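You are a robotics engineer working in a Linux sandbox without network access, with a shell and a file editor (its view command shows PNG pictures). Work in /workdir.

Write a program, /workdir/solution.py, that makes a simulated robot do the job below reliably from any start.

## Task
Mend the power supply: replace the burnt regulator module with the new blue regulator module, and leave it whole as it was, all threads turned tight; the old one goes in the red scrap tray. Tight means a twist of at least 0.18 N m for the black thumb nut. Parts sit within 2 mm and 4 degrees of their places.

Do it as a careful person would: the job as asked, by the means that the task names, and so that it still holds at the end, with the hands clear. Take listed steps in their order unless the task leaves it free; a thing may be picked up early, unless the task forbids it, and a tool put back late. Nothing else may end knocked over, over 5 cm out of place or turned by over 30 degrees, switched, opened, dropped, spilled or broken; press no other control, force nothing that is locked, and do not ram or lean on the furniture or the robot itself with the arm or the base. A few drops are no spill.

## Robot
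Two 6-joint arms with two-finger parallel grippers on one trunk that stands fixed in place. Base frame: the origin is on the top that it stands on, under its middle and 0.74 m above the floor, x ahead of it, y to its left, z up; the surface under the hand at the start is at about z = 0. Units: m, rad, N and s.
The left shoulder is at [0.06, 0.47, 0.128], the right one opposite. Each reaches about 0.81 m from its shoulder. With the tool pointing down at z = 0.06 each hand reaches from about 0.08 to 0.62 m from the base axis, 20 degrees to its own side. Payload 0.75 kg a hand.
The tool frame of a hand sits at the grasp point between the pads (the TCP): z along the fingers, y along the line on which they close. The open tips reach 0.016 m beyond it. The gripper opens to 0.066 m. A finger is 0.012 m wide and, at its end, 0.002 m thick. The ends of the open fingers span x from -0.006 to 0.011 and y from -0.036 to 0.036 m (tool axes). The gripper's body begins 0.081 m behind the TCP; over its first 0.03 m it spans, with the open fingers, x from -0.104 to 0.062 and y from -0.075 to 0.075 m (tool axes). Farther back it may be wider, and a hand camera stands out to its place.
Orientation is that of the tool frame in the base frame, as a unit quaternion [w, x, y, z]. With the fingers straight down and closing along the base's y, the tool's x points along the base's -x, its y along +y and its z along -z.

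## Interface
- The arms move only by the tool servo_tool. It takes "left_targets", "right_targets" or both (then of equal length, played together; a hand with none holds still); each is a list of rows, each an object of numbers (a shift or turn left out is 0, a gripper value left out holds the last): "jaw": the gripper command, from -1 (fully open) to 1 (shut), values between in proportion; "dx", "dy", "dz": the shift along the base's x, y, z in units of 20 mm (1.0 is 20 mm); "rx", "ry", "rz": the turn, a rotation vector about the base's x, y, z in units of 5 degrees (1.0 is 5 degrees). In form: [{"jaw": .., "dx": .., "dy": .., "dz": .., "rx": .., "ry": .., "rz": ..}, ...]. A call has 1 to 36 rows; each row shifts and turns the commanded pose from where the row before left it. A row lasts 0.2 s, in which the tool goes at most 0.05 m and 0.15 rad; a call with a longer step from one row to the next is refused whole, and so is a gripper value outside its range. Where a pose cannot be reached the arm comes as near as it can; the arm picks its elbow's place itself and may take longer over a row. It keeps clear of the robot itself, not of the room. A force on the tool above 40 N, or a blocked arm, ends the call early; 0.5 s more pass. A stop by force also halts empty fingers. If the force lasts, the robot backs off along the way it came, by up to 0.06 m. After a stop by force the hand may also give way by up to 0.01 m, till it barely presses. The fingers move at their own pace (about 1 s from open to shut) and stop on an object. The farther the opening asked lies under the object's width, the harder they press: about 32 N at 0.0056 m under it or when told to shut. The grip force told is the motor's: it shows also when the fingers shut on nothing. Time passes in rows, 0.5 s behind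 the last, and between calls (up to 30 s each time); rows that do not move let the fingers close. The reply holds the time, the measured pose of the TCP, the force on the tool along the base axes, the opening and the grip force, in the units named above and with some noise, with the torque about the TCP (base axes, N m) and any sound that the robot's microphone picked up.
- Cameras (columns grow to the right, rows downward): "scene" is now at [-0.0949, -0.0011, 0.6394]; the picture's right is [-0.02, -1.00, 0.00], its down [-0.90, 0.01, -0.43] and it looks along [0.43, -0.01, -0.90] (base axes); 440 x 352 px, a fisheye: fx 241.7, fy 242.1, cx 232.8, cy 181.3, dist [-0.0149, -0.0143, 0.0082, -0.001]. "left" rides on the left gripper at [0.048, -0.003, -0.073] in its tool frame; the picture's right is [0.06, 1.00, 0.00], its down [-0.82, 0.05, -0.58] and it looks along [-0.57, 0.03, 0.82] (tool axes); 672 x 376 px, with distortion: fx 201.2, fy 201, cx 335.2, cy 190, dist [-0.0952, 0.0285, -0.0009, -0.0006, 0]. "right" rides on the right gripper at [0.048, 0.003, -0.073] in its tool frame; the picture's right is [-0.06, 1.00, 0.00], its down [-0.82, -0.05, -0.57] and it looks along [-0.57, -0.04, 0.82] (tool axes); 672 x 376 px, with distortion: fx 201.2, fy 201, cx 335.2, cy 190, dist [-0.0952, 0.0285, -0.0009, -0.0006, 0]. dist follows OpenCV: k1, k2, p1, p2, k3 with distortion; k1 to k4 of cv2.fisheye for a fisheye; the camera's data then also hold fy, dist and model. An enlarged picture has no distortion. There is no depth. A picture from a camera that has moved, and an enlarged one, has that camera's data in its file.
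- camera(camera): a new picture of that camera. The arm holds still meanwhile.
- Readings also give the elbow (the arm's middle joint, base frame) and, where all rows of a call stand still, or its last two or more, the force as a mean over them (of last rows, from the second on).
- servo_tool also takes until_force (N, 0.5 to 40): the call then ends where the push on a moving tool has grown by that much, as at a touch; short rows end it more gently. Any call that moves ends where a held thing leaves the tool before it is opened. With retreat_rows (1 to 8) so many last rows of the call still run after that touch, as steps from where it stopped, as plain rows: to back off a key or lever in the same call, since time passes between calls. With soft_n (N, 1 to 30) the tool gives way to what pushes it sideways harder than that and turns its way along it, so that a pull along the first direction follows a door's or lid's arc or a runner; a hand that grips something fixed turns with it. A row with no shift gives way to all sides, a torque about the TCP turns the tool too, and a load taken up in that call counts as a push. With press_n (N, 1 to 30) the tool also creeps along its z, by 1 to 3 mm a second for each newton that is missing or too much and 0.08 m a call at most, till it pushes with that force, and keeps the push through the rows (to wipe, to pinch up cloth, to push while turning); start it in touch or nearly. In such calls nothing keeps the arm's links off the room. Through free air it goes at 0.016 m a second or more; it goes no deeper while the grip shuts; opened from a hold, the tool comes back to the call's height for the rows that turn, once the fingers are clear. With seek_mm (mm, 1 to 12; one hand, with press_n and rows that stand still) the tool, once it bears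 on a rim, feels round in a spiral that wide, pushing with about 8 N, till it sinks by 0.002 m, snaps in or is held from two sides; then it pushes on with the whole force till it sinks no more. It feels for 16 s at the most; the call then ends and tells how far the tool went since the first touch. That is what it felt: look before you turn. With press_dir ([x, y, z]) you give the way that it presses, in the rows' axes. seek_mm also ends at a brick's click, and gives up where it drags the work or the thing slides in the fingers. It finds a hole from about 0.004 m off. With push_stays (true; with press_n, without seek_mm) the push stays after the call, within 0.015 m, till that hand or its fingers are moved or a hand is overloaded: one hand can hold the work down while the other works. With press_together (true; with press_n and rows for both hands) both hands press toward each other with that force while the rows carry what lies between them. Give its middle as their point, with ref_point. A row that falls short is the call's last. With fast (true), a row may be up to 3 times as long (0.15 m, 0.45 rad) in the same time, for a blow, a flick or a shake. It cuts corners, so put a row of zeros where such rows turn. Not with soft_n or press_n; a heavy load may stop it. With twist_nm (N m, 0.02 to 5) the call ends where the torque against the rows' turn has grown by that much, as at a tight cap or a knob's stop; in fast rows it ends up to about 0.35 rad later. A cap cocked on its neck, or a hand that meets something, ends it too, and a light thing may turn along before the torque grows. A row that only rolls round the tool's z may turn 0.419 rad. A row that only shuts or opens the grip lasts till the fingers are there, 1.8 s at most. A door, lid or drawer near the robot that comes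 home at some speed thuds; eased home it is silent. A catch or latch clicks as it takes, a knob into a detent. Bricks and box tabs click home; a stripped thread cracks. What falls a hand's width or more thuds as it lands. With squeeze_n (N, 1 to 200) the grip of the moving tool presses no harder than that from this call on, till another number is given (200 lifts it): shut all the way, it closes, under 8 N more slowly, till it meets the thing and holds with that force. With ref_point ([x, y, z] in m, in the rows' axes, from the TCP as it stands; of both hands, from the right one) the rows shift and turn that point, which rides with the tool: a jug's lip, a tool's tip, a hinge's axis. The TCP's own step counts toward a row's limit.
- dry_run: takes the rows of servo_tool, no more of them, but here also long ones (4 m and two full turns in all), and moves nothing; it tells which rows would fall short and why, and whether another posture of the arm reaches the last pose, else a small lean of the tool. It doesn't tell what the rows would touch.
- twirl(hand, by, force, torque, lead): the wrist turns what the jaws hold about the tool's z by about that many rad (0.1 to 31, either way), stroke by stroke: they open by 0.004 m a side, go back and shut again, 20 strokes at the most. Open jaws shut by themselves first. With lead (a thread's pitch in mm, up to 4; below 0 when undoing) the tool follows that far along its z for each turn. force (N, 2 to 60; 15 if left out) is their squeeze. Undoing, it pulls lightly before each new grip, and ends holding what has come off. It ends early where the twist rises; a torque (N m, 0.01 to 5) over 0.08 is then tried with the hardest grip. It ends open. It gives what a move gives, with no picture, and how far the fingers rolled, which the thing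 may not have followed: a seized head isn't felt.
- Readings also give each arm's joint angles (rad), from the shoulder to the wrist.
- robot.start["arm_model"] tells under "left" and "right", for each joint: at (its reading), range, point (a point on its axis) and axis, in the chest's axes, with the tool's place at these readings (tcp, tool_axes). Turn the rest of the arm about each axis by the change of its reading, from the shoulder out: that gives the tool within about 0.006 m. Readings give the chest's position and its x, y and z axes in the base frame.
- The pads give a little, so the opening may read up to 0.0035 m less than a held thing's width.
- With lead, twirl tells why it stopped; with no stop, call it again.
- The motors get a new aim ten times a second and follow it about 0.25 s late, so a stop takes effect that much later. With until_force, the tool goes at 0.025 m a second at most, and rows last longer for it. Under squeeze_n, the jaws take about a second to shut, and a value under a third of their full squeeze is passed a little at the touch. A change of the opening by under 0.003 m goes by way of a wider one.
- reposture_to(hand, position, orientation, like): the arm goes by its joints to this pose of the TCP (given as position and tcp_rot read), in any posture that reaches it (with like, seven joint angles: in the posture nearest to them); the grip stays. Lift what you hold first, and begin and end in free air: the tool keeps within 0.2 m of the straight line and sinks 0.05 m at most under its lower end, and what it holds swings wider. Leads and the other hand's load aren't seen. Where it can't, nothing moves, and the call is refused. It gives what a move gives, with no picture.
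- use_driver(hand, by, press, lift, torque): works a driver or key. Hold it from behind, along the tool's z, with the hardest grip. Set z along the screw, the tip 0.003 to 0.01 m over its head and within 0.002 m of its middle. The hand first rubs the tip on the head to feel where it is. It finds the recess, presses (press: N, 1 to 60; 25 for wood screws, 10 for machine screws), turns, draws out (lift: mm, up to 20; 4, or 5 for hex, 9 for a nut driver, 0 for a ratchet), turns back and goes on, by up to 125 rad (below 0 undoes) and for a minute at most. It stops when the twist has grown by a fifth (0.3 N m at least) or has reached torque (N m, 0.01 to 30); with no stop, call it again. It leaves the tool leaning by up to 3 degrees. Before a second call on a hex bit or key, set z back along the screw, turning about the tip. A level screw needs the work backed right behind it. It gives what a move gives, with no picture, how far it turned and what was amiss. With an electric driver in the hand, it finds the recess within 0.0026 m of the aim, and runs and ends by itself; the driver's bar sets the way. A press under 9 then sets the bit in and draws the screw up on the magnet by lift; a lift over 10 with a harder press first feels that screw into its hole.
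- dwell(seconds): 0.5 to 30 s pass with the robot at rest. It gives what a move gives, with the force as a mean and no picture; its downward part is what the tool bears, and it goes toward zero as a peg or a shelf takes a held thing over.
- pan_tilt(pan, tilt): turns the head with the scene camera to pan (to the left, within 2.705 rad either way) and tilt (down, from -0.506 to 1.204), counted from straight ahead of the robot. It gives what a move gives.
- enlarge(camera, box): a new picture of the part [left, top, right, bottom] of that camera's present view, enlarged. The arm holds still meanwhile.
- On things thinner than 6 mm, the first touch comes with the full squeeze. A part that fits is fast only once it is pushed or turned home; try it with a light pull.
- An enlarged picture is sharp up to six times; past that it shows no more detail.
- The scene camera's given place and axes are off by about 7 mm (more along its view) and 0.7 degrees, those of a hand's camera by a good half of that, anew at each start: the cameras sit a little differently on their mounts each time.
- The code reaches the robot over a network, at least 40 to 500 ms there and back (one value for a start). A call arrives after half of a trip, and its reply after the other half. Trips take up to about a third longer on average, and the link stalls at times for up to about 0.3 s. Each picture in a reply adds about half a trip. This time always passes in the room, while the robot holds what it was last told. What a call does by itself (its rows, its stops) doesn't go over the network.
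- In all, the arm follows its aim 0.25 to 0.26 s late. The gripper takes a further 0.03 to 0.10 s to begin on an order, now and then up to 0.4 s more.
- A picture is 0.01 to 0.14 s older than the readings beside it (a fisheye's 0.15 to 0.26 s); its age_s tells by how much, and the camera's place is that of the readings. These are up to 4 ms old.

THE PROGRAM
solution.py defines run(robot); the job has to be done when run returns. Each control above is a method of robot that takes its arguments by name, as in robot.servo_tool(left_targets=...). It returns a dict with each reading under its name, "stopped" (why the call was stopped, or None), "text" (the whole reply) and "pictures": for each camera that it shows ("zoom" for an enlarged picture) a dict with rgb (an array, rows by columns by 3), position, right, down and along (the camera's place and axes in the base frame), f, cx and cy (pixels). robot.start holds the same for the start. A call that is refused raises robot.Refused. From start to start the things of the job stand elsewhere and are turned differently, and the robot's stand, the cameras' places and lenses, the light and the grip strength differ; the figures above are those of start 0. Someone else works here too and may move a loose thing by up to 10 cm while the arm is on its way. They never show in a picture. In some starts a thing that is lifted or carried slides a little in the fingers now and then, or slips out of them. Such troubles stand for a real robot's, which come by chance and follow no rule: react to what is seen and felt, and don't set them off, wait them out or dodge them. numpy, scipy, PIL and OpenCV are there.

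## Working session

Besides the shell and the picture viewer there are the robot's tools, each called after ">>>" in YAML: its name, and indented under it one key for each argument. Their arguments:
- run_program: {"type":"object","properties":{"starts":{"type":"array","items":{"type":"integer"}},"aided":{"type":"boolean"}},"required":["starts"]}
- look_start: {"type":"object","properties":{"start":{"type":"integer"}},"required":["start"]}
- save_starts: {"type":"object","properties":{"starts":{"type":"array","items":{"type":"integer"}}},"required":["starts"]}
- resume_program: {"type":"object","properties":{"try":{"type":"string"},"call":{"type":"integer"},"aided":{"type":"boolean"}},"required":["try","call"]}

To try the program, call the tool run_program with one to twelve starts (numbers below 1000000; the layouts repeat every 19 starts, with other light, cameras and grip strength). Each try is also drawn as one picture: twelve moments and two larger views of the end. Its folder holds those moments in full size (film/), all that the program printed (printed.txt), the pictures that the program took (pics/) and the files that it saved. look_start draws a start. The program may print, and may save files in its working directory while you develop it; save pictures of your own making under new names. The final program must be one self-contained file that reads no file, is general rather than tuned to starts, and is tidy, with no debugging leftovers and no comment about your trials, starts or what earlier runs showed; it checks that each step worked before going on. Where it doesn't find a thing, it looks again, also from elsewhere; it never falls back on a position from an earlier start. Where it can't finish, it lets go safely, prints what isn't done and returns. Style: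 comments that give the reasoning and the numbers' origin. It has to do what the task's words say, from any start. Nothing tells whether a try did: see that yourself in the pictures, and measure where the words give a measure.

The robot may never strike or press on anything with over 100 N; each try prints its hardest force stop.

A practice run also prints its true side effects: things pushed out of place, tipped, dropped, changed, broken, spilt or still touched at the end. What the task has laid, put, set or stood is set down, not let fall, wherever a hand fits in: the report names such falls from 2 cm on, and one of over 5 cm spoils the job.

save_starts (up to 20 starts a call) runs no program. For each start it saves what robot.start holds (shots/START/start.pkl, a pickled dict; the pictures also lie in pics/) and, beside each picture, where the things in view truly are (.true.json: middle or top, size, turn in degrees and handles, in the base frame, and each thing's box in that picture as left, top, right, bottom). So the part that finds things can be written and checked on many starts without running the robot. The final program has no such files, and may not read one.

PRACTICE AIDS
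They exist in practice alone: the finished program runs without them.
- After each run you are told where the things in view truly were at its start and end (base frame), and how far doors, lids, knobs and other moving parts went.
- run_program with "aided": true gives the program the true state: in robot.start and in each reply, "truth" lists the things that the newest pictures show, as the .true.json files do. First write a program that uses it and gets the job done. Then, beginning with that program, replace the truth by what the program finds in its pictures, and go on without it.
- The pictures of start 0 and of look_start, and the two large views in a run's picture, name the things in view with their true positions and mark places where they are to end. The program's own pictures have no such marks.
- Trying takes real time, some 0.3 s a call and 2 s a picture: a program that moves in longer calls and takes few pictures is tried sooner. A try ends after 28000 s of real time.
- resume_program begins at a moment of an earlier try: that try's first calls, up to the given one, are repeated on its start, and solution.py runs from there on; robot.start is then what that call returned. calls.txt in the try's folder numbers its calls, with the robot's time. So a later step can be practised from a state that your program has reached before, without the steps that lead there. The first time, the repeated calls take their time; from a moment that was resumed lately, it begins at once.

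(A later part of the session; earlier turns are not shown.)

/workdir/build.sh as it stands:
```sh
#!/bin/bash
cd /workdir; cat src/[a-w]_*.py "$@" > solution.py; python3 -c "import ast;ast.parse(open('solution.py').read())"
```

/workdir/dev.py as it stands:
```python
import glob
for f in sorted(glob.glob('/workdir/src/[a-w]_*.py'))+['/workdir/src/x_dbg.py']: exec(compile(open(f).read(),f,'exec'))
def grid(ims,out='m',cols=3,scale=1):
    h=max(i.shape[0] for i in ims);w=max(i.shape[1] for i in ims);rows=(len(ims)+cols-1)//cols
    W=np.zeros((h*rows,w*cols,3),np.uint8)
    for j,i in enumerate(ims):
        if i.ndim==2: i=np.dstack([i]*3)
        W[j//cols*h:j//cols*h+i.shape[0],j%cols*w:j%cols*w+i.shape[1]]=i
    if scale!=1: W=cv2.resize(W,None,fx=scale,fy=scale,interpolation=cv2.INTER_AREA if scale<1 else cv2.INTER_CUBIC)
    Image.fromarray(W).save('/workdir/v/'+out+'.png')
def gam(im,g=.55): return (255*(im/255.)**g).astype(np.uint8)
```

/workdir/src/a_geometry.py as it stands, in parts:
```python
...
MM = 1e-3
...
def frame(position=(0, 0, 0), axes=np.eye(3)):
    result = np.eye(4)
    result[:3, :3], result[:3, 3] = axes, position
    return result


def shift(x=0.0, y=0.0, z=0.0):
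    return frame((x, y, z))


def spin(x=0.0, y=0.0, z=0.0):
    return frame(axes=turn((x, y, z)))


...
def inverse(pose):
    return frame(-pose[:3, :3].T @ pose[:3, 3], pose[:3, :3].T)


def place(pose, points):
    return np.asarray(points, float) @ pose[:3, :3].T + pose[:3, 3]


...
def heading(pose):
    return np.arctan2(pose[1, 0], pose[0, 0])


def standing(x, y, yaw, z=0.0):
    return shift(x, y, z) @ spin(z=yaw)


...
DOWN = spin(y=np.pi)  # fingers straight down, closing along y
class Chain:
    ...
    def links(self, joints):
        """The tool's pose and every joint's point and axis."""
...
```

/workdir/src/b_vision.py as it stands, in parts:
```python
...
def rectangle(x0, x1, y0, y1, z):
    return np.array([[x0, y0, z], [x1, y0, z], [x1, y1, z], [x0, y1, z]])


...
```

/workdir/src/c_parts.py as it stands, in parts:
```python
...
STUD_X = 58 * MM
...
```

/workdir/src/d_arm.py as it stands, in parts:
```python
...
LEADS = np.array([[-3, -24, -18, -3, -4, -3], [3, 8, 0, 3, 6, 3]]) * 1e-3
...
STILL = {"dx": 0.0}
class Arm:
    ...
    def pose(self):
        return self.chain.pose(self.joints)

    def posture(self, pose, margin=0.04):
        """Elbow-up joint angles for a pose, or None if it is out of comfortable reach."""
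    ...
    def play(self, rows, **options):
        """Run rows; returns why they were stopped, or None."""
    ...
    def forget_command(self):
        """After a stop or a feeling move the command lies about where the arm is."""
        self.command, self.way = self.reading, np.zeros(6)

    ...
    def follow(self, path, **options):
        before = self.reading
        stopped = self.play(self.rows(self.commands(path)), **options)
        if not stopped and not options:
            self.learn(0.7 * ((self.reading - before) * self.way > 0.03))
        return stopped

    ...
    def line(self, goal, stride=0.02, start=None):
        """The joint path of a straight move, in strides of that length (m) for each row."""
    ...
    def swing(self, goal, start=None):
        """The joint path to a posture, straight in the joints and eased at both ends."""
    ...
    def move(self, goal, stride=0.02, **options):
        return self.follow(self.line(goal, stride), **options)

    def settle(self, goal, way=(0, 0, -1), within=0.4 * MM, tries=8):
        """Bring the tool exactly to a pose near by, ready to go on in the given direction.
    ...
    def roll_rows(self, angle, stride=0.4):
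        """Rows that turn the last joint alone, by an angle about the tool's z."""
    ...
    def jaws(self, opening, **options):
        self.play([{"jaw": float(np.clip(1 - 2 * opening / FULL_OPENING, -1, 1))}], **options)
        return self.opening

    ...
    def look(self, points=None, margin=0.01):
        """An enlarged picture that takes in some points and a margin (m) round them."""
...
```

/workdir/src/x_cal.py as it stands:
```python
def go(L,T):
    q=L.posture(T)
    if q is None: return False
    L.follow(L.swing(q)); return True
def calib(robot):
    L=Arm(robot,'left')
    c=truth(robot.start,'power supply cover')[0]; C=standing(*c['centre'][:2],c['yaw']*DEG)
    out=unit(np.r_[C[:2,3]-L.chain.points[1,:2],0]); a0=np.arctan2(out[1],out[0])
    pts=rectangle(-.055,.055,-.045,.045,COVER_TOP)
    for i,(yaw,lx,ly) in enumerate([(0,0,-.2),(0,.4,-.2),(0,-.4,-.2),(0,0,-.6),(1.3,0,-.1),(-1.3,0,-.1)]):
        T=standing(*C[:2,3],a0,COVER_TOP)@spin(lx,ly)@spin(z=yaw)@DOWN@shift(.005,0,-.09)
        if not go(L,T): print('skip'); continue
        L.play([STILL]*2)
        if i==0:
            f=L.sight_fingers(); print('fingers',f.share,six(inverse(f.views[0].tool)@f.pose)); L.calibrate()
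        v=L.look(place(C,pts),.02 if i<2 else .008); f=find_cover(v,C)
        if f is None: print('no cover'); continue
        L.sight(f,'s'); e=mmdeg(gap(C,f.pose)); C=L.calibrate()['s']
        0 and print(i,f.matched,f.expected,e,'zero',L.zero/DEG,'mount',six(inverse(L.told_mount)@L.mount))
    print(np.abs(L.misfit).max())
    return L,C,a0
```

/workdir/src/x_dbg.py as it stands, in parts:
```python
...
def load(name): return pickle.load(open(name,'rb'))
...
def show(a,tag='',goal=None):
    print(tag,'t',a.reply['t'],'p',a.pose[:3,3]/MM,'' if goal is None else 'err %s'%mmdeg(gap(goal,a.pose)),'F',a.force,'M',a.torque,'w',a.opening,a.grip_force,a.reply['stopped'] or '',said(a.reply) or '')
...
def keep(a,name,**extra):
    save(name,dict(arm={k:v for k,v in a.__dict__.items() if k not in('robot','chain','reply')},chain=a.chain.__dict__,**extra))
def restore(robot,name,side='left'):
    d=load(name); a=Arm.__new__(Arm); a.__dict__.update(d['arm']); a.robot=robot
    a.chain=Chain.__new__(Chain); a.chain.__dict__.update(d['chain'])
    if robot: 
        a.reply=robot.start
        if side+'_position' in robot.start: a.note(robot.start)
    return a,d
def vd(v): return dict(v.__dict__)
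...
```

```bash
cd /workdir && cat > t7.py <<'E'
from dev import *
L,d=restore(None,'runs/011_start8/s4.pkl')
for p in [(146.8,248.3,196.7),(120.5,301.9,46),(173,265,182),(166,280,138.7),(151.6,314.5,80.5),(151,308.8,103),(120,299,20),(89,158,190),(199,243,100),(199,243,160)]:
    p=np.array(p)*MM
    T=standing(p[0],p[1],np.arctan2(p[1]-.47,p[0]-.06),p[2])@DOWN
    q=L.posture(T); _,pts,_=L.chain.links(q)
    print(p/MM,q,pts[2]/MM)
import json
for s in range(19):
    st=pickle.load(open(f'shots/{s}/start.pkl','rb'))
    print(s,st['left_position'],st['left_elbow'],st['right_position'],st['head pan, tilt'])
E
python3 t7.py; grep -n "leant\|blocked" runs/011_start8/calls.txt | head -3; head -c 600 runs/011_start8/calls.txt
```

```text
[146.8 248.3 196.7] [ 1.2  -0.39  2.07  0.    1.47 -0.  ] [ 37.84 525.93 427.77]
[120.5 301.9  46. ] [ 1.22 -0.39  2.62  0.    0.92 -0.  ] [ 39.56 526.06 427.87]
[173. 265. 182.] [ 1.07 -0.4   2.12  0.    1.42 -0.  ] [ 29.68 524.45 427.33]
[166.  280.  138.7] [ 1.06 -0.43  2.29  0.    1.28 -0.  ] [ 25.98 530.42 425.78]
[151.6 314.5  80.5] [ 1.04 -0.47  2.54  0.    1.08 -0.  ] [ 17.19 542.07 422.03]
[151.  308.8 103. ] [ 1.06 -0.5   2.47  0.    1.17 -0.  ] [ 15.01 549.08 419.89]
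[120. 299.  20.] [ 1.23 -0.3   2.65  0.    0.78 -0.  ] [ 49.69 498.71 432.23]
[ 89. 158. 190.] [ 1.48 -0.14  1.86  0.    1.43 -0.  ] [ 61.38 453.42 433.33]
[199. 243. 100.] [ 1.02 -0.2   2.24  0.    1.11 -0.  ] [ 58.68 471.7  433.77]
[199. 243. 160.] [ 1.02 -0.28  2.09  0.    1.33 -0.  ] [ 46.89 490.93 432.77]
0 [0.4113, 0.3869, 0.2696] [0.1255, 0.455, 0.4273] [0.2879, -0.0335, 0.2453] [-0.016, 1.122]
1 [0.2905, 0.2037, 0.2882] [0.1009, 0.4264, 0.4276] [0.2876, -0.0368, 0.2672] [0.545, 0.768]
2 [0.2942, 0.3912, 0.3445] [0.028, 0.4811, 0.4319] [0.396, -0.4695, 0.2046] [0.136, 1.182]
3 [0.3091, 0.2825, 0.3278] [0.0825, 0.4534, 0.4329] [0.2898, -0.0173, 0.2456] [0.529, 1.201]
4 [0.3226, 0.3239, 0.3049] [0.0728, 0.4638, 0.4342] [0.2896, -0.0179, 0.2452] [0.286, 1.012]
5 [0.2716, 0.3189, 0.3473] [0.0467, 0.4789, 0.4343] [0.2902, -0.0127, 0.246] [0.461, 0.651]
6 [0.2964, 0.1943, 0.2846] [0.1064, 0.4174, 0.4277] [0.3488, -0.0627, 0.2453] [-0.272, 1.066]
7 [0.3116, 0.4084, 0.3057] [0.0331, 0.4762, 0.431] [0.3959, -0.4699, 0.2048] [0.195, 1.114]
8 [0.3907, 0.3103, 0.2475] [0.1234, 0.439, 0.4265] [0.396, -0.4696, 0.2049] [-0.052, 0.784]
9 [0.3151, 0.3756, 0.3349] [0.0505, 0.473, 0.4344] [0.3959, -0.4696, 0.2052] [0.143, 0.766]
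10 [0.3512, 0.3371, 0.2482] [0.081, 0.4623, 0.4343] [0.3955, -0.4699, 0.2045] [-0.101, 1.201]
11 [0.3256, 0.2632, 0.2888] [0.0942, 0.4443, 0.4331] [0.3455, -0.08, 0.2459] [0.169, 1.051]
12 [0.3048, 0.287, 0.3027] [0.0714, 0.4588, 0.4323] [0.3492, -0.0617, 0.2455] [0.611, 0.881]
13 [0.4149, 0.3791, 0.2478] [0.1234, 0.4534, 0.425] [0.2877, -0.0382, 0.2718] [0.618, 1.201]
14 [0.3621, 0.4295, 0.2858] [0.0701, 0.4668, 0.4353] [0.3954, -0.4701, 0.2044] [0.314, 0.944]
15 [0.3275, 0.2612, 0.2476] [0.0917, 0.4427, 0.4321] [0.2875, -0.0377, 0.2459] [-0.082, 0.665]
16 [0.3546, 0.374, 0.279] [0.0704, 0.4645, 0.433] [0.3961, -0.4703, 0.2047] [0.119, 1.122]
17 [0.2855, 0.3438, 0.3598] [0.0495, 0.4733, 0.4335] [0.3958, -0.4702, 0.2048] [0.735, 1.201]
18 [0.4163, 0.3384, 0.2476] [0.135, 0.4393, 0.4217] [0.2894, -0.0194, 0.2455] [0.494, 0.782]
1 2.8 s servo_tool
2 4.0 s servo_tool
3 4.2 s enlarge
4 4.6 s enlarge
5 6.7 s servo_tool
6 7.8 s servo_tool
7 8.1 s enlarge
8 11.2 s servo_tool
9 12.3 s servo_tool
10 12.5 s enlarge
11 15.1 s servo_tool
12 16.2 s servo_tool
13 16.4 s enlarge
14 20.3 s servo_tool
15 21.4 s servo_tool
16 21.6 s enlarge
17 28.0 s servo_tool
18 29.1 s servo_tool
19 29.3 s enlarge
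20 31.0 s servo_tool
21 34.9 s servo_tool
22 37.2 s servo_tool
23 39.5 s servo_tool
24 41.9 s servo_tool
25 42.1 s enlarge
26 43.8 s servo_tool
27 46.1 s servo_tool
28 48.5 s servo_tool
29 50.8 s servo_tool
30 51.0 s enlarge
31 52.4 s ser
```

```bash
cd /workdir && python3 - <<'E'
from dev import *
ims=[pickle.load(open(f'shots/{s}/start.pkl','rb'))['pictures']['scene']['rgb'] for s in range(19)]
grid(ims,'m',5,0.8)
E
```

```text
(no output)
```

View /workdir/v/m.png

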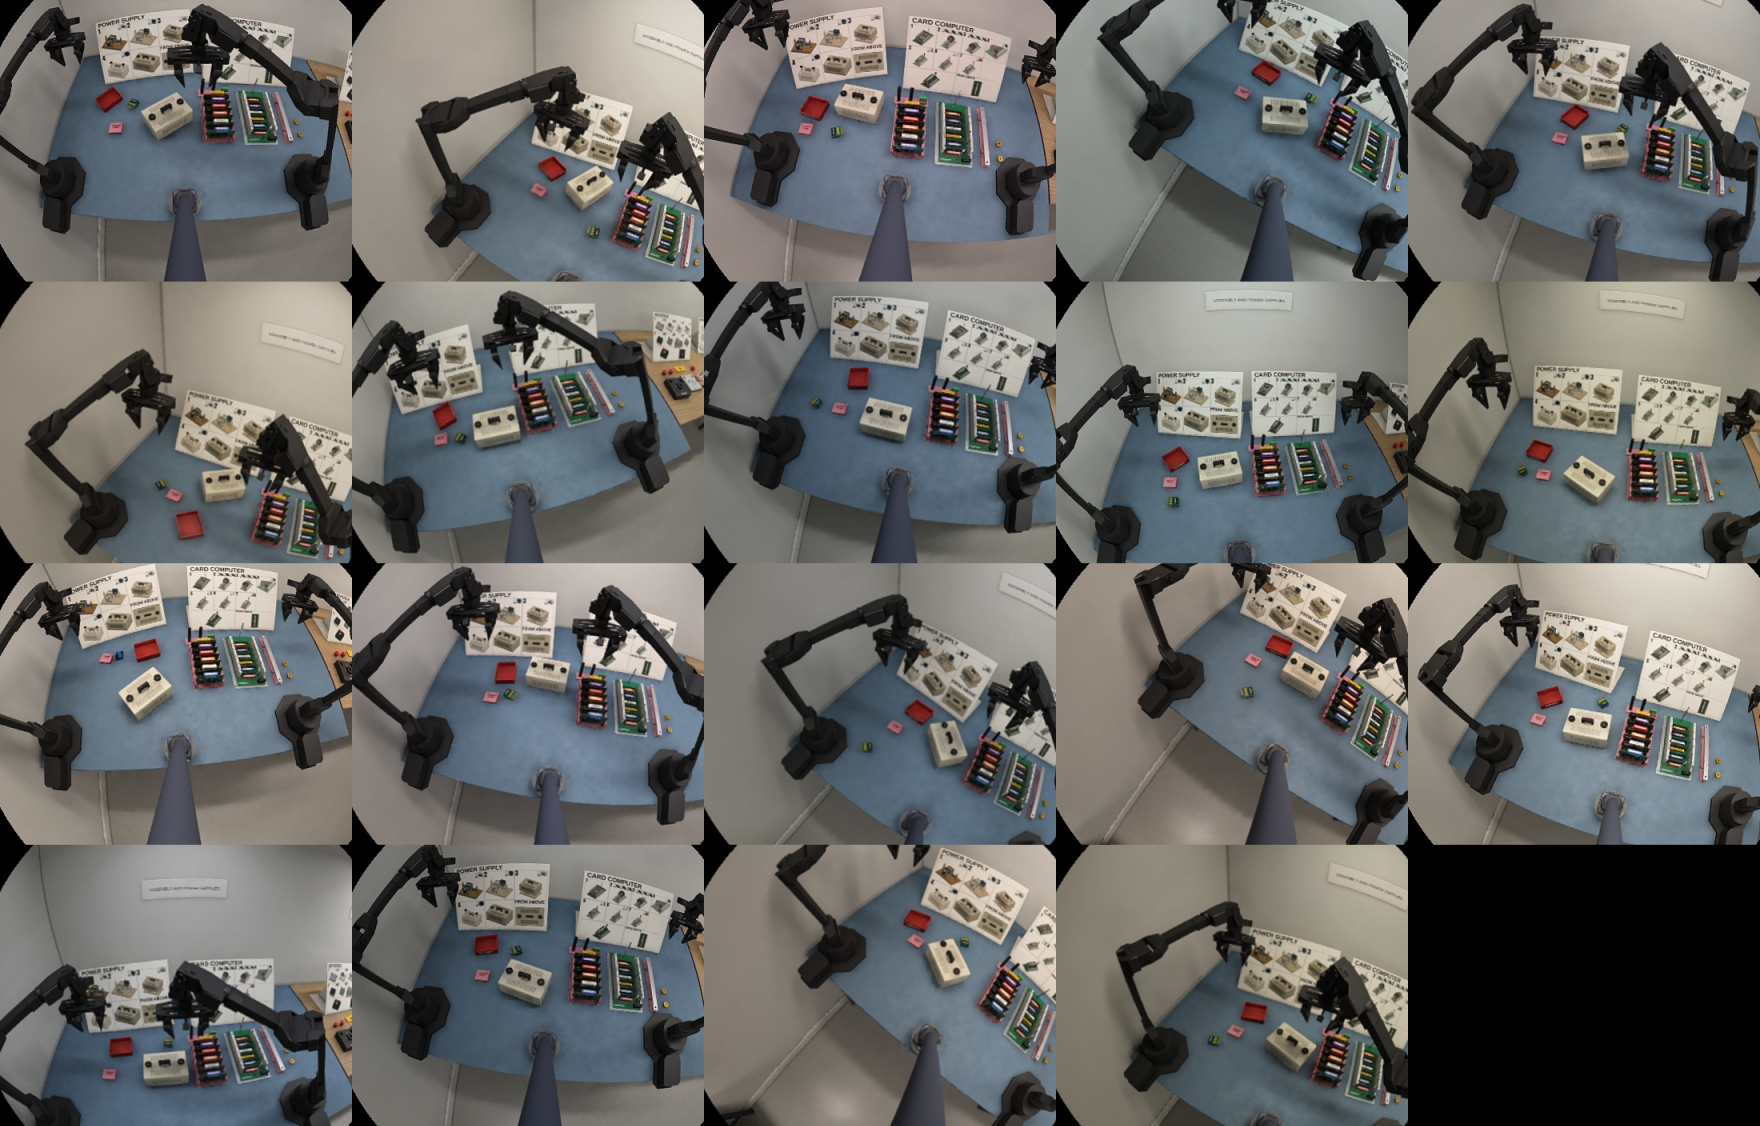

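```bash
cd /workdir
cat > layouts.py <<'E'
import json,numpy as np
names=None
for s in range(19):
    th={}
    for c in('scene','left','right'):
        for t in json.load(open(f'shots/{s}/pics/000_{c}.true.json'))['things']:
            if 'centre' in t: th.setdefault(t['name'],t)
    if s==0:
        for k,t in th.items(): print(k,t.get('centre'),t.get('size'),t.get('yaw'))
    f=lambda n:('%.3f,%.3f,%4.0f'%(*th[n]['centre'][:2],th[n].get('yaw',999)) if n in th else '-')
    print(s,'|'.join(f(n) for n in('power supply cover','blue regulator module','red scrap tray','pink module holder','pink card holder')))
E
python3 layouts.py
```

```text
power supply chassis [0.314, 0.06, 0.042] [0.156, 0.106, 0.084] -56.0
power supply cover [0.314, 0.06, 0.053] [0.156, 0.106, 0.089] -56.0
blue regulator module [0.395, 0.209, 0.01] [0.038, 0.02, 0.046] -114.0
black thumb nut [0.282, 0.109, 0.079] [0.025, 0.025, 0.013] -56.0
serial card [0.298, -0.127, 0.044] [0.1, 0.012, 0.076] -90.0
video card [0.266, -0.127, 0.044] [0.1, 0.012, 0.076] -90.0
processor card [0.33, -0.127, 0.044] [0.1, 0.012, 0.076] -90.0
memory card [0.234, -0.127, 0.044] [0.1, 0.012, 0.076] -90.0
sound card [0.362, -0.127, 0.044] [0.1, 0.012, 0.076] -90.0
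program card [0.394, -0.127, 0.044] [0.1, 0.012, 0.076] -90.0
pink card holder [0.315, -0.127, 0.018] [0.116, 0.188, 0.036] -90.0
spacer sleeve [0.452, -0.077, 0.046] [0.014, 0.014, 0.081] 90.0
red scrap tray [0.43, 0.325, 0.014] [0.1, 0.084, 0.028] 133.0
0 0.314,0.060, -56|0.395,0.209,-114|0.430,0.325, 133|-|0.315,-0.127, -90
1 0.377,0.088, -28|0.220,0.002,-169|-|0.285,0.265, -90|0.315,-0.127, -90
2 0.298,0.164,-100|0.184,0.231,  20|0.279,0.355,-103|0.185,0.365, -90|-
3 0.254,0.080, -64|0.407,0.017,  -5|-|-|0.315,-0.127, -90
4 0.262,0.079, -67|0.398,0.037,-116|-|0.285,0.265, -90|0.315,-0.127, -90
5 0.395,0.104, -59|0.309,0.339,  57|0.191,0.153,  38|-|0.315,-0.127, -90
6 0.261,0.032, -92|0.270,0.183, 144|-|-|0.315,-0.127, -90
7 0.206,0.076, -94|0.244,0.376, 157|0.389,0.232,-170|0.235,0.265, -90|-
8 0.324,0.060, -80|0.199,0.243,-176|0.400,0.259, -52|0.285,0.265, -90|-
9 0.273,0.078,-121|0.288,0.362, 128|0.398,0.317,-102|0.285,0.265, -90|-
10 0.202,0.102, -54|0.409,0.232,   0|0.417,0.105, 102|0.408,0.287,-105|-
11 0.409,0.056, -95|0.308,0.191, -17|-|-|0.315,-0.127, -90
12 0.315,0.053,-137|0.143,0.302,-143|-|-|0.315,-0.127, -90
13 0.327,0.061, -88|0.150,0.204,-133|0.412,0.215, -83|-|0.315,-0.127, -90
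14 0.246,0.155, -84|0.397,0.144, 145|0.352,0.368, -51|0.235,0.365, -90|-
15 0.290,0.037, -88|0.437,0.025,  91|0.419,0.230,  96|0.285,0.266, -90|0.315,-0.127, -90
16 0.211,0.090,-105|0.363,0.157,-150|0.381,0.288, -77|0.235,0.265, -90|-
17 0.268,0.110,-122|0.430,0.114, 127|0.376,0.328, -75|0.285,0.265, -90|-
18 0.299,0.044,-108|0.206,0.316,  18|0.403,0.241, 104|-|0.315,-0.127, -90
```

```bash
cd /workdir && cat > src/x_e9.py <<'E'
def carry(L,T,h=.16):
    A=L.pose.copy(); A[2,3]=max(h,A[2,3]); B=T.copy(); B[2,3]=max(h,B[2,3])
    p=L.line(A); p+=L.swing(L.posture(B),p[-1]); p+=L.line(T,start=p[-1]); L.follow(p)
def aim(L,point,az,tilt,dist,roll=0):
    # camera at distance dist from point, looking along azimuth az, tilted from the vertical by tilt
    d=np.array([np.sin(tilt)*np.cos(az),np.sin(tilt)*np.sin(az),-np.cos(tilt)])
    r=np.array([np.sin(az),-np.cos(az),0]); 
    cam=frame(point-d*dist,np.c_[r,np.cross(d,r),d])@spin(z=roll)
    return cam@inverse(L.mount)
def run(robot):
    L,d=restore(robot,'/workdir/runs/011_start8/s4.pkl'); L.leads=LEADS.copy(); C=d['C']; L.forget_command()
    L.jaws(.066)
    V=[]
    yaw=heading(C)
    P=place(C,[.027,.005,.035])
    for az,tilt in [(0,.0),(0,.5),(1.57,.6),(-1.57,.6),(3.14,.5),(.8,.6),(-.8,.6),(2.3,.6),(-2.3,.6),(1.57,.2),(-1.57,.2)]:
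        ok=False
        for roll in(0,np.pi,1.57,-1.57):
            T=aim(L,P,yaw+az,tilt,.19,roll)@spin(y=-.25)
            q=L.posture(T)
            if q is not None and L.chain.links(q)[1][2,1]<.495 and T[2,2]<-.6 and T[2,3]>.11: ok=True;break
        if not ok: print('skip',az,tilt); continue
        carry(L,T,.14); L.play([STILL]*2)
        V.append(vd(L.look(place(C,np.r_[rectangle(-.0,.065,-.02,.03,.01),rectangle(-.0,.065,-.02,.03,.07)]),.005)))
        V.append(vd(L.look(place(C,np.r_[rectangle(-.08,.08,-.055,.055,.0),rectangle(-.06,.06,-.02,.03,.08)]),.005)))
        print(az,tilt,roll,L.pose[:3,3],L.reply['stopped'])
    keep(L,'s5.pkl',C=C,V=V,a0=d['a0'])
E
./build.sh src/x_dbg.py src/x_cal.py src/x_e9.py; tail -3 runs/011_start8/calls.txt
```

```text
203 418.2 s servo_tool
204 418.4 s enlarge
205 418.7 s enlarge
```

>>> resume_program:
  try: "011_start8"
  call: 205
  aided: true

```text
start 8: the program crashed; ended at 432 s after 13 calls; force stops 0; side effects: none; picture: runs/012_start8/film.png
truly, at the start (base frame, m): power supply chassis middle [0.324, 0.06, 0.042], turned -80.0 degrees; power supply cover middle [0.324, 0.06, 0.053], turned -80.0 degrees; blue regulator module middle [0.199, 0.243, 0.01], turned -176.0 degrees; black thumb nut middle [0.314, 0.117, 0.079], turned -80.0 degrees; black thumb nut middle [0.333, 0.003, 0.079], turned -80.0 degrees; red scrap tray top [0.4, 0.259, 0.004], turned 128.0 degrees; holding bar middle [0.34, -0.423, 0.018], turned -90.0 degrees; pink bar rest middle [0.34, -0.423, 0.007], turned -90.0 degrees; red scrap tray middle [0.4, 0.259, 0.014], turned -52.0 degrees; pink module holder middle [0.285, 0.265, 0.011], turned -90.0 degrees; computer leaflet middle [0.614, -0.298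, 0.133], turned -90.0 degrees; power supply leaflet middle [0.638, 0.165, 0.133], turned -99.0 degrees; green blade fuse middle [0.452, -0.172, 0.024], turned -90.0 degrees; program card middle [0.394, -0.127, 0.044], turned -90.0 degrees; sound card middle [0.362, -0.127, 0.044], turned -90.0 degrees; processor card middle [0.33, -0.127, 0.044], turned -90.0 degrees
truly, at the end (base frame, m): power supply chassis middle [0.324, 0.06, 0.042], turned -80.0 degrees; power supply cover middle [0.324, 0.06, 0.053], turned -80.0 degrees; blue regulator module middle [0.199, 0.243, 0.01], turned -176.0 degrees; black thumb nut middle [0.108, 0.267, 0.007], turned 1.0 degrees; red scrap tray top [0.4, 0.259, 0.004], turned 128.0 degrees; video card middle [0.266, -0.127, 0.044], turned -90.0 degrees; serial card middle [0.298, -0.127, 0.044], turned -90.0 degrees; memory card middle [0.234, -0.127, 0.044], turned -90.0 degrees; processor card middle [0.33, -0.127, 0.044], turned -90.0 degrees; sound card middle [0.362, -0.127, 0.044], turned -90.0 degrees; pink card holder middle [0.315, -0.127, 0.018], turned -90.0 degrees; holding bar middle [0.34, -0.423, 0.018], turned -90.0 degrees; program card middle [0.394, -0.127, 0.044], turned -90.0 degrees; pink bar rest middle [0.34, -0.423, 0.007], turned -90.0 degrees; spacer sleeve middle [0.452, -0.078, 0.046], turned 90.0 degrees; spacer sleeve middle [0.452, -0.124, 0.046], turned 90.0 degrees
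0 0.0 0 [0.33 0.04 0.15] None
0 0.5 0 [0.32 0.1  0.13] None
1.57 0.6 3.141592653589793 [0.27 0.03 0.12] None
Traceback (most recent call last):
  File "solution.py", line 668, in run
    carry(L,T,.14); L.play([STILL]*2)
    ~~~~~^^^^^^^^^
  File "solution.py", line 648, in carry
    p=L.line(A); p+=L.swing(L.posture(B),p[-1]); p+=L.line(T,start=p[-1]); L.follow(p)
                    ~~~~~~~^^^^^^^^^^^^^^^^^^^^
  File "solution.py", line 477, in swing
    step = gap(self.chain.pose(start), self.chain.pose(goal))
                                       ~~~~~~~~~~~~~~~^^^^^^
  File "solution.py", line 110, in pose
    return self.links(joints)[0]
           ~~~~~~~~~~^^^^^^^^
  File "solution.py", line 102, in links
    for point, axis, angle in zip(self.points, self.axes, joints - self.at):
                                                          ~~~~~~~^~~~~~~~~
TypeError: unsupported operand type(s) for -: 'NoneType' and 'float'
```

View /workdir/runs/012_start8/film.png

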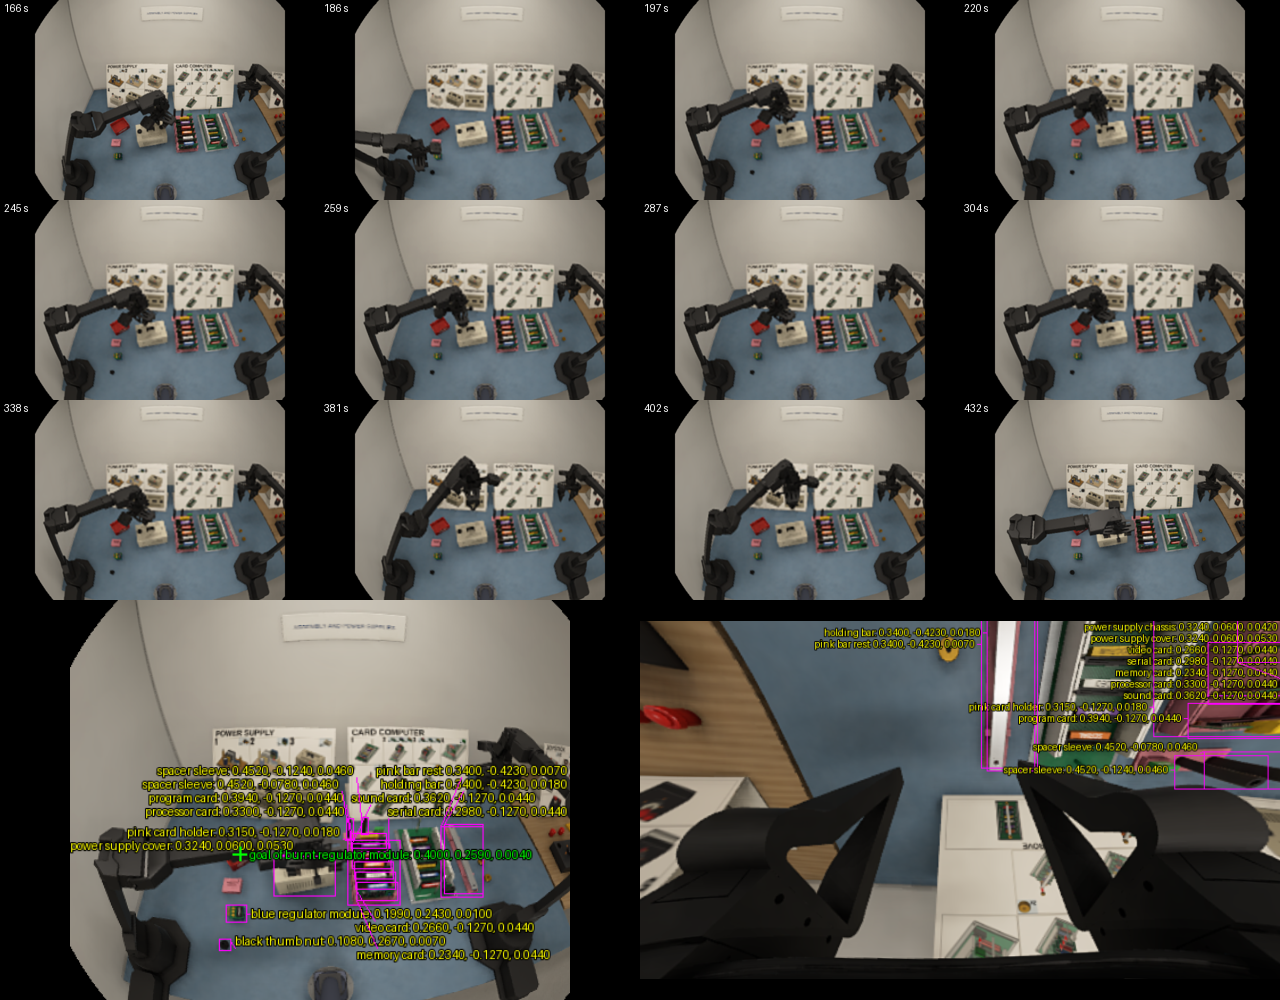

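```bash
cd /workdir && cat > src/x_e9.py <<'E'
def down_pose(L,x,y,z,roll=0):
    T=standing(x,y,np.arctan2(y-.47,x-.06),z)@DOWN
    q=L.posture(T); return T if roll==0 else T@spin(z=roll-(q[5]-L.zero[5])*L.roll_sign)
def carry(L,T,h=.16):
    A=L.pose.copy(); A[2,3]=max(h,A[2,3]); B=T.copy(); B[2,3]=max(h,B[2,3])
    if L.posture(B) is None: B=T
    p=L.line(A); p+=L.swing(L.posture(B),p[-1]); p+=L.line(T,start=p[-1]); 
    assert max(L.chain.links(q)[1][2,1] for q in p)<.5
    if L.follow(p): show(L,'STOP')
def aim(L,point,az,tilt,dist,roll=0):
    # camera at distance dist from point, looking along azimuth az, tilted from the vertical by tilt
    d=np.array([np.sin(tilt)*np.cos(az),np.sin(tilt)*np.sin(az),-np.cos(tilt)])
    r=np.array([np.sin(az),-np.cos(az),0]); 
    cam=frame(point-d*dist,np.c_[r,np.cross(d,r),d])@spin(z=roll)
    return cam@inverse(L.mount)
def run(robot):
    L,C,a0=calib(robot)
    for k,spot in enumerate([(.16,.02),(.16,.07)]):
        N=C@shift(STUD_X*(1-2*k)); T=down_pose(L,*N[:2,3],.092,2.85); L.jaws(.036); carry(L,shift(z=.03)@T); L.settle(shift(z=.015)@T); L.move(T,.005)
        for i in range(9):
            L.settle(T); L.jaws(0,squeeze_n=25); L.play(L.roll_rows(-5.7)); L.jaws(.034); L.play(L.roll_rows(5.7)); T=shift(z=.0008)@T
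        L.settle(T)
        L.jaws(0,squeeze_n=15); L.move(shift(z=.035)@L.pose,.004)
        G=down_pose(L,*spot,.0195); carry(L,shift(z=.02)@G); L.settle(shift(z=.008)@G)
        L.move(shift(z=-.001)@G,.003); show(L,'set',G)
        L.jaws(.036); L.move(shift(z=.04)@G)
    T=C@shift(z=.096)@DOWN
    if L.posture(T) is None or abs(L.posture(T)[5])>1.6: T=T@spin(z=np.pi)
    L.jaws(.04); carry(L,shift(z=.04)@T); L.settle(shift(z=.025)@T)
    L.move(T,.005); L.jaws(0,squeeze_n=200)
    L.move(shift(z=.04)@T,.004); L.move(shift(z=.1)@T,.01)
    G=standing(.05,.165,0,0)@shift(z=.088)@DOWN
    carry(L,shift(z=.03)@G,.19); L.settle(shift(z=.01)@G); L.move(shift(z=-.002)@G,.003); show(L,'cover down',G); L.jaws(.066); L.move(shift(z=.08)@G)
    V=[]
    yaw=heading(C)
    P=place(C,[.027,.005,.035])
    for az,tilt in [(0,.0),(0,.5),(1.57,.6),(-1.57,.6),(3.14,.5),(.8,.6),(-.8,.6),(2.3,.6),(-2.3,.6),(1.57,.2),(-1.57,.2)]:
        ok=False
        for roll in(0,np.pi,1.57,-1.57):
            T=aim(L,P,yaw+az,tilt,.19,roll)@spin(y=-.25)
            q=L.posture(T)
            if q is not None and L.chain.links(q)[1][2,1]<.495 and T[2,2]<-.6 and T[2,3]>.11: ok=True;break
        if not ok: print('skip',az,tilt); continue
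        carry(L,T,.14); L.play([STILL]*2)
        V.append(vd(L.look(place(C,np.r_[rectangle(-.0,.065,-.02,.03,.01),rectangle(-.0,.065,-.02,.03,.07)]),.005)))
        V.append(vd(L.look(place(C,np.r_[rectangle(-.08,.08,-.055,.055,.0),rectangle(-.06,.06,-.02,.03,.08)]),.005)))
    T=down_pose(L,*C[:2,3],.16); carry(L,T)
    keep(L,'s5.pkl',C=C,V=V,a0=a0)
E
./build.sh src/x_dbg.py src/x_cal.py src/x_e9.py
```

```text
(no output)
```

>>> run_program:
  starts: [8]
  aided: true

```text
start 8: the program crashed; ended at 540 s after 234 calls; force stops 0; side effects: none; picture: runs/013_start8/film.png
truly, at the start (base frame, m): power supply chassis middle [0.324, 0.06, 0.042], turned -80.0 degrees; power supply cover middle [0.324, 0.06, 0.053], turned -80.0 degrees; blue regulator module middle [0.199, 0.243, 0.01], turned -176.0 degrees; black thumb nut middle [0.314, 0.117, 0.079], turned -80.0 degrees; black thumb nut middle [0.333, 0.003, 0.079], turned -80.0 degrees; red scrap tray top [0.4, 0.259, 0.004], turned 128.0 degrees; holding bar middle [0.34, -0.423, 0.018], turned -90.0 degrees; pink bar rest middle [0.34, -0.423, 0.007], turned -90.0 degrees; red scrap tray middle [0.4, 0.259, 0.014], turned -52.0 degrees; pink module holder middle [0.285, 0.265, 0.011], turned -90.0 degrees; computer leaflet middle [0.614, -0.298, 0.133], turned -90.0 degrees; power supply leaflet middle [0.638, 0.165, 0.133], turned -99.0 degrees; green blade fuse middle [0.452, -0.172, 0.024], turned -90.0 degrees; program card middle [0.394, -0.127, 0.044], turned -90.0 degrees; sound card middle [0.362, -0.127, 0.044], turned -90.0 degrees; processor card middle [0.33, -0.127, 0.044], turned -90.0 degrees
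truly, at the end (base frame, m): power supply chassis middle [0.31, 0.057, 0.042], turned -62.0 degrees; power supply cover middle [0.31, 0.056, 0.053], turned -62.0 degrees; blue regulator module middle [0.199, 0.243, 0.01], turned -176.0 degrees; black thumb nut middle [0.283, 0.108, 0.082], turned 134.0 degrees; black thumb nut middle [0.363, -0.015, 0.012], turned 28.0 degrees; red scrap tray top [0.4, 0.259, 0.004], turned 128.0 degrees; spacer sleeve middle [0.452, -0.078, 0.046], turned 90.0 degrees; sound card middle [0.362, -0.127, 0.044], turned -90.0 degrees; processor card middle [0.33, -0.127, 0.044], turned -90.0 degrees; program card middle [0.394, -0.127, 0.044], turned -90.0 degrees; serial card middle [0.298, -0.127, 0.044], turned -90.0 degrees; video card middle [0.266, -0.127, 0.044], turned -90.0 degrees; pink card holder middle [0.315, -0.127, 0.018], turned -90.0 degrees; spacer sleeve middle [0.452, -0.124, 0.046], turned 90.0 degrees; holding bar middle [0.34, -0.423, 0.018], turned -90.0 degrees; memory card middle [0.234, -0.127, 0.044], turned -90.0 degrees
fingers 0.9347826086956522 [ 1.35 -0.72 -2.71  0.14  0.08  0.19]
1.9792351755681388
set t 225.1 p [159.81  20.59  20.19] err [-0.19  0.59  0.69 -0.08  0.   -0.01] F [ 0.  -1.4  1.5] M [ 0.13 -0.04 -0.02] w 0.0 26.1  
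set t 421.1 p [162.47  71.61  19.25] err [ 2.47  1.61 -0.25  0.4  -0.92  0.45] F [-0.5 -2.3  3.3] M [0.15 0.06 0.04] w 0.0 18.8  
cover down t 462.0 p [ 54.83 165.87  85.81] err [ 4.83  0.87 -2.19  0.27 -0.08  0.92] F [-0.5 -0.9  2.7] M [0.12 0.   0.01] w 0.0 23.7  
skip 3.14 0.5
skip -2.3 0.6
Traceback (most recent call last):
  File "solution.py", line 692, in run
    T=down_pose(L,*C[:2,3],.16); carry(L,T)
                                 ~~~~~^^^^^
  File "solution.py", line 652, in carry
    p=L.line(A); p+=L.swing(L.posture(B),p[-1]); p+=L.line(T,start=p[-1]);
  File "solution.py", line 470, in line
    raise Trouble("a pose on the way is out of reach")
<run_path>.Trouble: a pose on the way is out of reach
```

View /workdir/runs/013_start8/film.png

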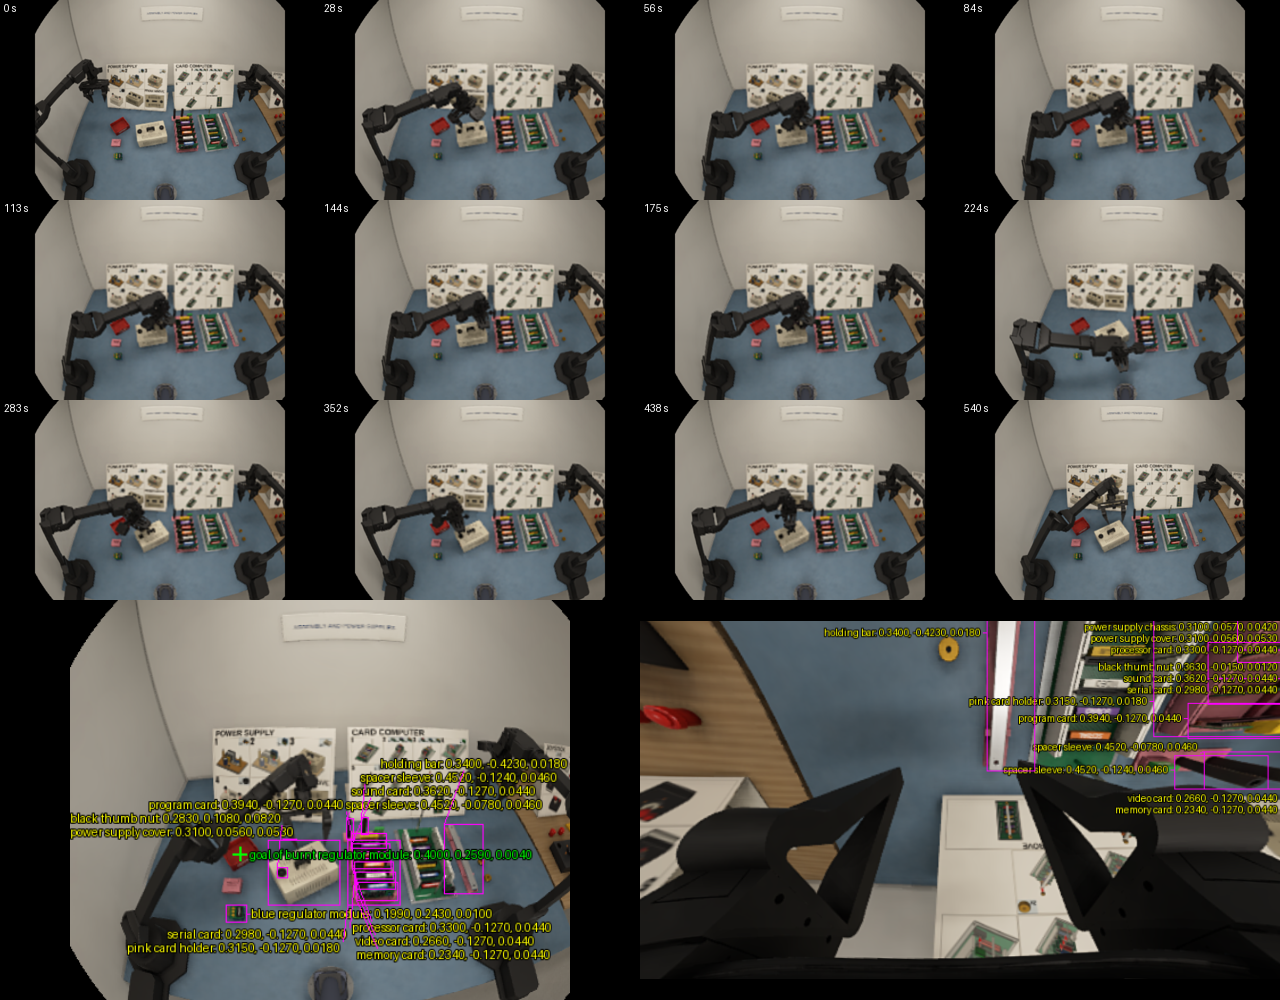

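```bash
cd /workdir && cat src/x_e6.py; sed -n 15,80p runs/013_start8/calls.txt | tr '\n' ';'; cat runs/009_start8/printed.txt | cut -c1-200 | head -30
```

```text
def nut_fit(v,guess):
    E=np.vstack([ring((0,0,0),12.2*MM,DARKER,40),ring((0,0,0),3*MM,ANY,16)])
    return Fit([v],guess,lambda v,p:E[~behind_fingers(v,place(p,E[:,:3]))],(2*MM,MM,.5*MM),(.01,.01,.01,1e-4,1e-4,1e-4))
def run(robot):
    L,C,a0=calib(robot)
    L.jaws(.036)
    N=C@shift(STUD_X)
    T=standing(*N[:2,3],a0,.076+.016)@DOWN
    q=L.posture(T); T=T@spin(z=2.85-(q[5]-L.zero[5])*L.roll_sign)
    go(L,shift(z=.03)@T); show(L,'over',shift(z=.03)@T); print(L.reading)
    L.settle(shift(z=.018)@T); show(L,'settle',shift(z=.018)@T)
    v=L.look(place(C,rectangle(-.0,.07,-.04,.04,.073))); f=find_cover(v,C); print(f and mmdeg(gap(C,f.pose)))
    L.move(T,.005); show(L,'down',T)
    L.settle(T); show(L,'settle',T)
    keep(L,'s1.pkl',C=C,a0=a0); V=[]
    for k in range(8):
        V.append(vd(L.look(place(N,rectangle(-.02,.02,-.02,.02,.08)))))
        L.jaws(0,squeeze_n=25); show(L,'shut',T)
        if k==0:
            for i in range(5):
                L.play(L.roll_rows(-.08)); show(L,'   r',T)
            L.play(L.roll_rows(-5.3))
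        else: L.play(L.roll_rows(-5.7))
        show(L,'rolled',T)
        L.jaws(.034); L.play(L.roll_rows(5.7)); 
        T=shift(z=.001)@T
        L.settle(T); show(L,'settle',T)
    V.append(vd(L.look(place(N,rectangle(-.02,.02,-.02,.02,.08)))))
    keep(L,'s2.pkl',C=C,a0=a0,V=V,T=T)
15 21.3 s servo_tool;16 21.5 s enlarge;17 27.8 s servo_tool;18 28.9 s servo_tool;19 29.1 s enlarge;20 30.8 s servo_tool;21 35.3 s servo_tool;22 37.6 s servo_tool;23 40.0 s servo_tool;24 41.3 s servo_tool;25 43.6 s servo_tool;26 45.9 s servo_tool;27 47.2 s servo_tool;28 51.0 s servo_tool;29 52.1 s servo_tool;30 55.8 s servo_tool;31 58.2 s servo_tool;32 60.5 s servo_tool;33 62.9 s servo_tool;34 65.2 s servo_tool;35 66.5 s servo_tool;36 70.3 s servo_tool;37 71.5 s servo_tool;38 75.2 s servo_tool;39 77.5 s servo_tool;40 79.8 s servo_tool;41 82.1 s servo_tool;42 83.6 s servo_tool;43 87.3 s servo_tool;44 88.5 s servo_tool;45 92.2 s servo_tool;46 94.5 s servo_tool;47 96.0 s servo_tool;48 99.8 s servo_tool;49 100.9 s servo_tool;50 104.7 s servo_tool;51 107.0 s servo_tool;52 109.3 s servo_tool;53 111.7 s servo_tool;54 113.0 s servo_tool;55 116.7 s servo_tool;56 117.8 s servo_tool;57 122.0 s servo_tool;58 124.3 s servo_tool;59 125.6 s servo_tool;60 129.3 s servo_tool;61 130.4 s servo_tool;62 134.2 s servo_tool;63 136.5 s servo_tool;64 138.8 s servo_tool;65 140.2 s servo_tool;66 144.1 s servo_tool;67 145.2 s servo_tool;68 148.9 s servo_tool;69 151.2 s servo_tool;70 153.6 s servo_tool;71 155.9 s servo_tool;72 158.2 s servo_tool;73 160.6 s servo_tool;74 162.9 s servo_tool;75 165.2 s servo_tool;76 166.5 s servo_tool;77 170.2 s servo_tool;78 171.3 s servo_tool;79 175.0 s servo_tool;80 177.3 s servo_tool;fingers 0.9456521739130435 [ 1.35 -0.73 -2.71  0.13  0.08  0.19]
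2.1452730100595816
over t 34.9 p [333.79   5.59 111.74] err [  0.57  -0.82 -10.26   1.96  -0.09   0.28] F [-6.2 10.  -2.3] M [-0.15 -0.06  0.01] w 0.0361 0.1  
[ 1.04  0.73  0.84  0.02  1.58 -2.84]
settle t 41.9 p [332.81   6.43 109.95] err [-0.41  0.01 -0.05 -0.16  0.15  0.06] F [-2.   3.6  0.5] M [-0.06 -0.01  0.05] w 0.0361 0.0  
[ 0.23 -0.81 -0.06 -0.16  0.3  -0.01]
down t 43.8 p [332.34   6.69  94.26] err [-0.88  0.28  2.26 -0.16  0.16 -0.19] F [ 1.  -1.5  1.9] M [0.07 0.09 0.01] w 0.0361 0.1  
settle t 50.8 p [333.34   6.2   92.77] err [ 0.12 -0.22  0.77 -0.06  0.12 -0.08] F [ 1.1 -1.2  2.7] M [ 0.12  0.01 -0.01] w 0.0361 0.1  
shut t 52.4 p [333.23   6.8   91.49] err [ 0.01  0.39 -0.51  0.05  0.07 -0.08] F [1.2 0.6 5.8] M [ 0.01  0.2  -0.05] w 0.0239 22.5  
   r t 53.3 p [333.24   6.8   91.51] err [ 0.02  0.39 -0.49  0.13 -0.05  3.84] F [-3.8  8.1 -0.1] M [-0.2  -0.04 -0.08] w 0.0239 21.8  
   r t 54.3 p [333.24   6.8   91.5 ] err [ 0.02  0.39 -0.5   0.17  0.07  8.33] F [-4.   7.6 -0.1] M [-0.3  -0.14 -0.04] w 0.0239 22.1  
   r t 55.3 p [333.24   6.8   91.5 ] err [ 0.02  0.39 -0.5   0.17  0.08 13.09] F [-3.9  7.6  1.6] M [-0.2  -0.03 -0.04] w 0.0239 22.3  
   r t 56.2 p [333.24   6.7   91.5 ] err [ 0.02  0.29 -0.5   0.16  0.09 17.81] F [-1.4  4.9  3.1] M [-0.18  0.   -0.04] w 0.0239 21.8  
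   r t 57.2 p [333.24   6.7   91.5 ] err [ 0.02  0.29 -0.5   0.16  0.12 22.02] F [ 3.8 -3.7 11. ] M [ 0.33  0.03 -0.05] w 0.0239 21.8  
rolled t 60.7 p [333.17   6.88  91.85] err [ -0.05   0.47  -0.15   0.38  -0.62 -34.57] F [-4.5  7.8  0.6] M [-0.12 -0.19 -0.01] w 0.0239 21.8  
settle t 70.2 p [333.34   6.59  93.27] err [ 0.12  0.18  0.27 -0.14 -0.1  -0.3 ] F [-0.7  1.9 -0.7] M [-0.1   0.01  0.  ] w 0.0342 0.0  
shut t 72.1 p [333.34   6.7   93.07] err [ 0.12  0.28  0.07 -0.1   0.01 -0.29] F [-2.6  6.5  0.7] M [-0.25  0.02 -0.04] w 0.0239 22.8  
rolled t 75.8 p [333.58   6.07  93.41] err [  0.36  -0.35   0.41   0.06  -1.12 -34.9 ] F [-4.1  5.4 -0.1] M [-0.14 -0.24 -0.02] w 0.0235 20.3  
settle t 83.3 p [333.44   6.19  94.25] err [ 0.22 -0.22  0.25 -0.2   0.05  0.07] F [-1.9  3.8  0.5] M [-0.05 -0.01  0.01] w 0.0341 0.0  
shut t 84.9 p [333.04   6.99  93.39] err [-0.18  0.58 -0.61  0.05  0.07 -0.08] F [-3.4  7.9 -1.1] M [-0.26 -0.04 -0.02] w 0.0239 22.4  
rolled t 88.7 p [333.1    6.97  93.79] err [ -0.12   0.56  -0.21   0.64  -0.61 -34.23] F [-4.   8.4  0.5] M [ 0.02 -0.21 -0.07] w 0.0239 22.2  
settle t 98.6 p [333.05   6.39  95.67] err [-0.17 -0.03  0.67 -0.06  0.11  0.09] F [ 1.9 -2.4  2.3] M [ 0.06  0.12 -0.04] w 0.0341 0.2  
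shut t 100.5 p [333.06   6.99  95.21] err [-0.16  0.57  0.21  0.2   0.13  0.09] F [-4.2  6.7 -0.2] M [-0.23 -0.02  0.  ] w 0.0237 23.2  
rolled t 104.2 p [333.39   6.36  95.62] err [  0.17  -0.05   0.62   0.15  -0.91 -34.56] F [-1.8  4.5  0.2] M [-0.08 -0.21 -0.04] w 0.0225 19.2  
settle t 111.3 p [333.35   6.18  96.17] err [ 0.13 -0.23  0.17 -0.06  0.11  0.09] F [ 1.5 -2.6  1.4] M [0.12 0.13 0.04] w 0.0334 0.0  
shut t 113.0 p [333.46   6.58  95.89] err [ 0.24  0.17 -0.11  0.01 -0.04 -0.06] F [-4.5  8.4  0.3] M [-0.22 -0.04  0.  ] w 0.024 22.2  
rolled t 116.7 p [333.29   6.66  96.42] err [  0.07   0.25   0.42   0.15  -0.91 -34.4 ] F [-2.9  5.8  0. ] M [-0.09 -0.26 -0.04] w 0.024 22.1  
settle t 128.8 p [333.47   6.67  97.81] err [ 0.25  0.26  0.81  0.07 -0.19 -0.01] F [-0.7  0.   0.4] M [-0.03 -0.04  0.02] w 0.0343 0.0  
shut t 130.4 p [333.28   6.57  97.52] err [ 0.06  0.16  0.52  0.18 -0.23 -0.15] F [-0.4  1.3  2.5] M [-0.11  0.03 -0.04] w 0.0243 23.3  
rolled t 134.2 p [333.11   6.75  97.86] err [ -0.11   0.34   0.86   0.41  -0.89 -34.54] F [-4.5  8.7  0. ] M [-0.05 -0.18 -0.04] w 0.0243 22.8  
```

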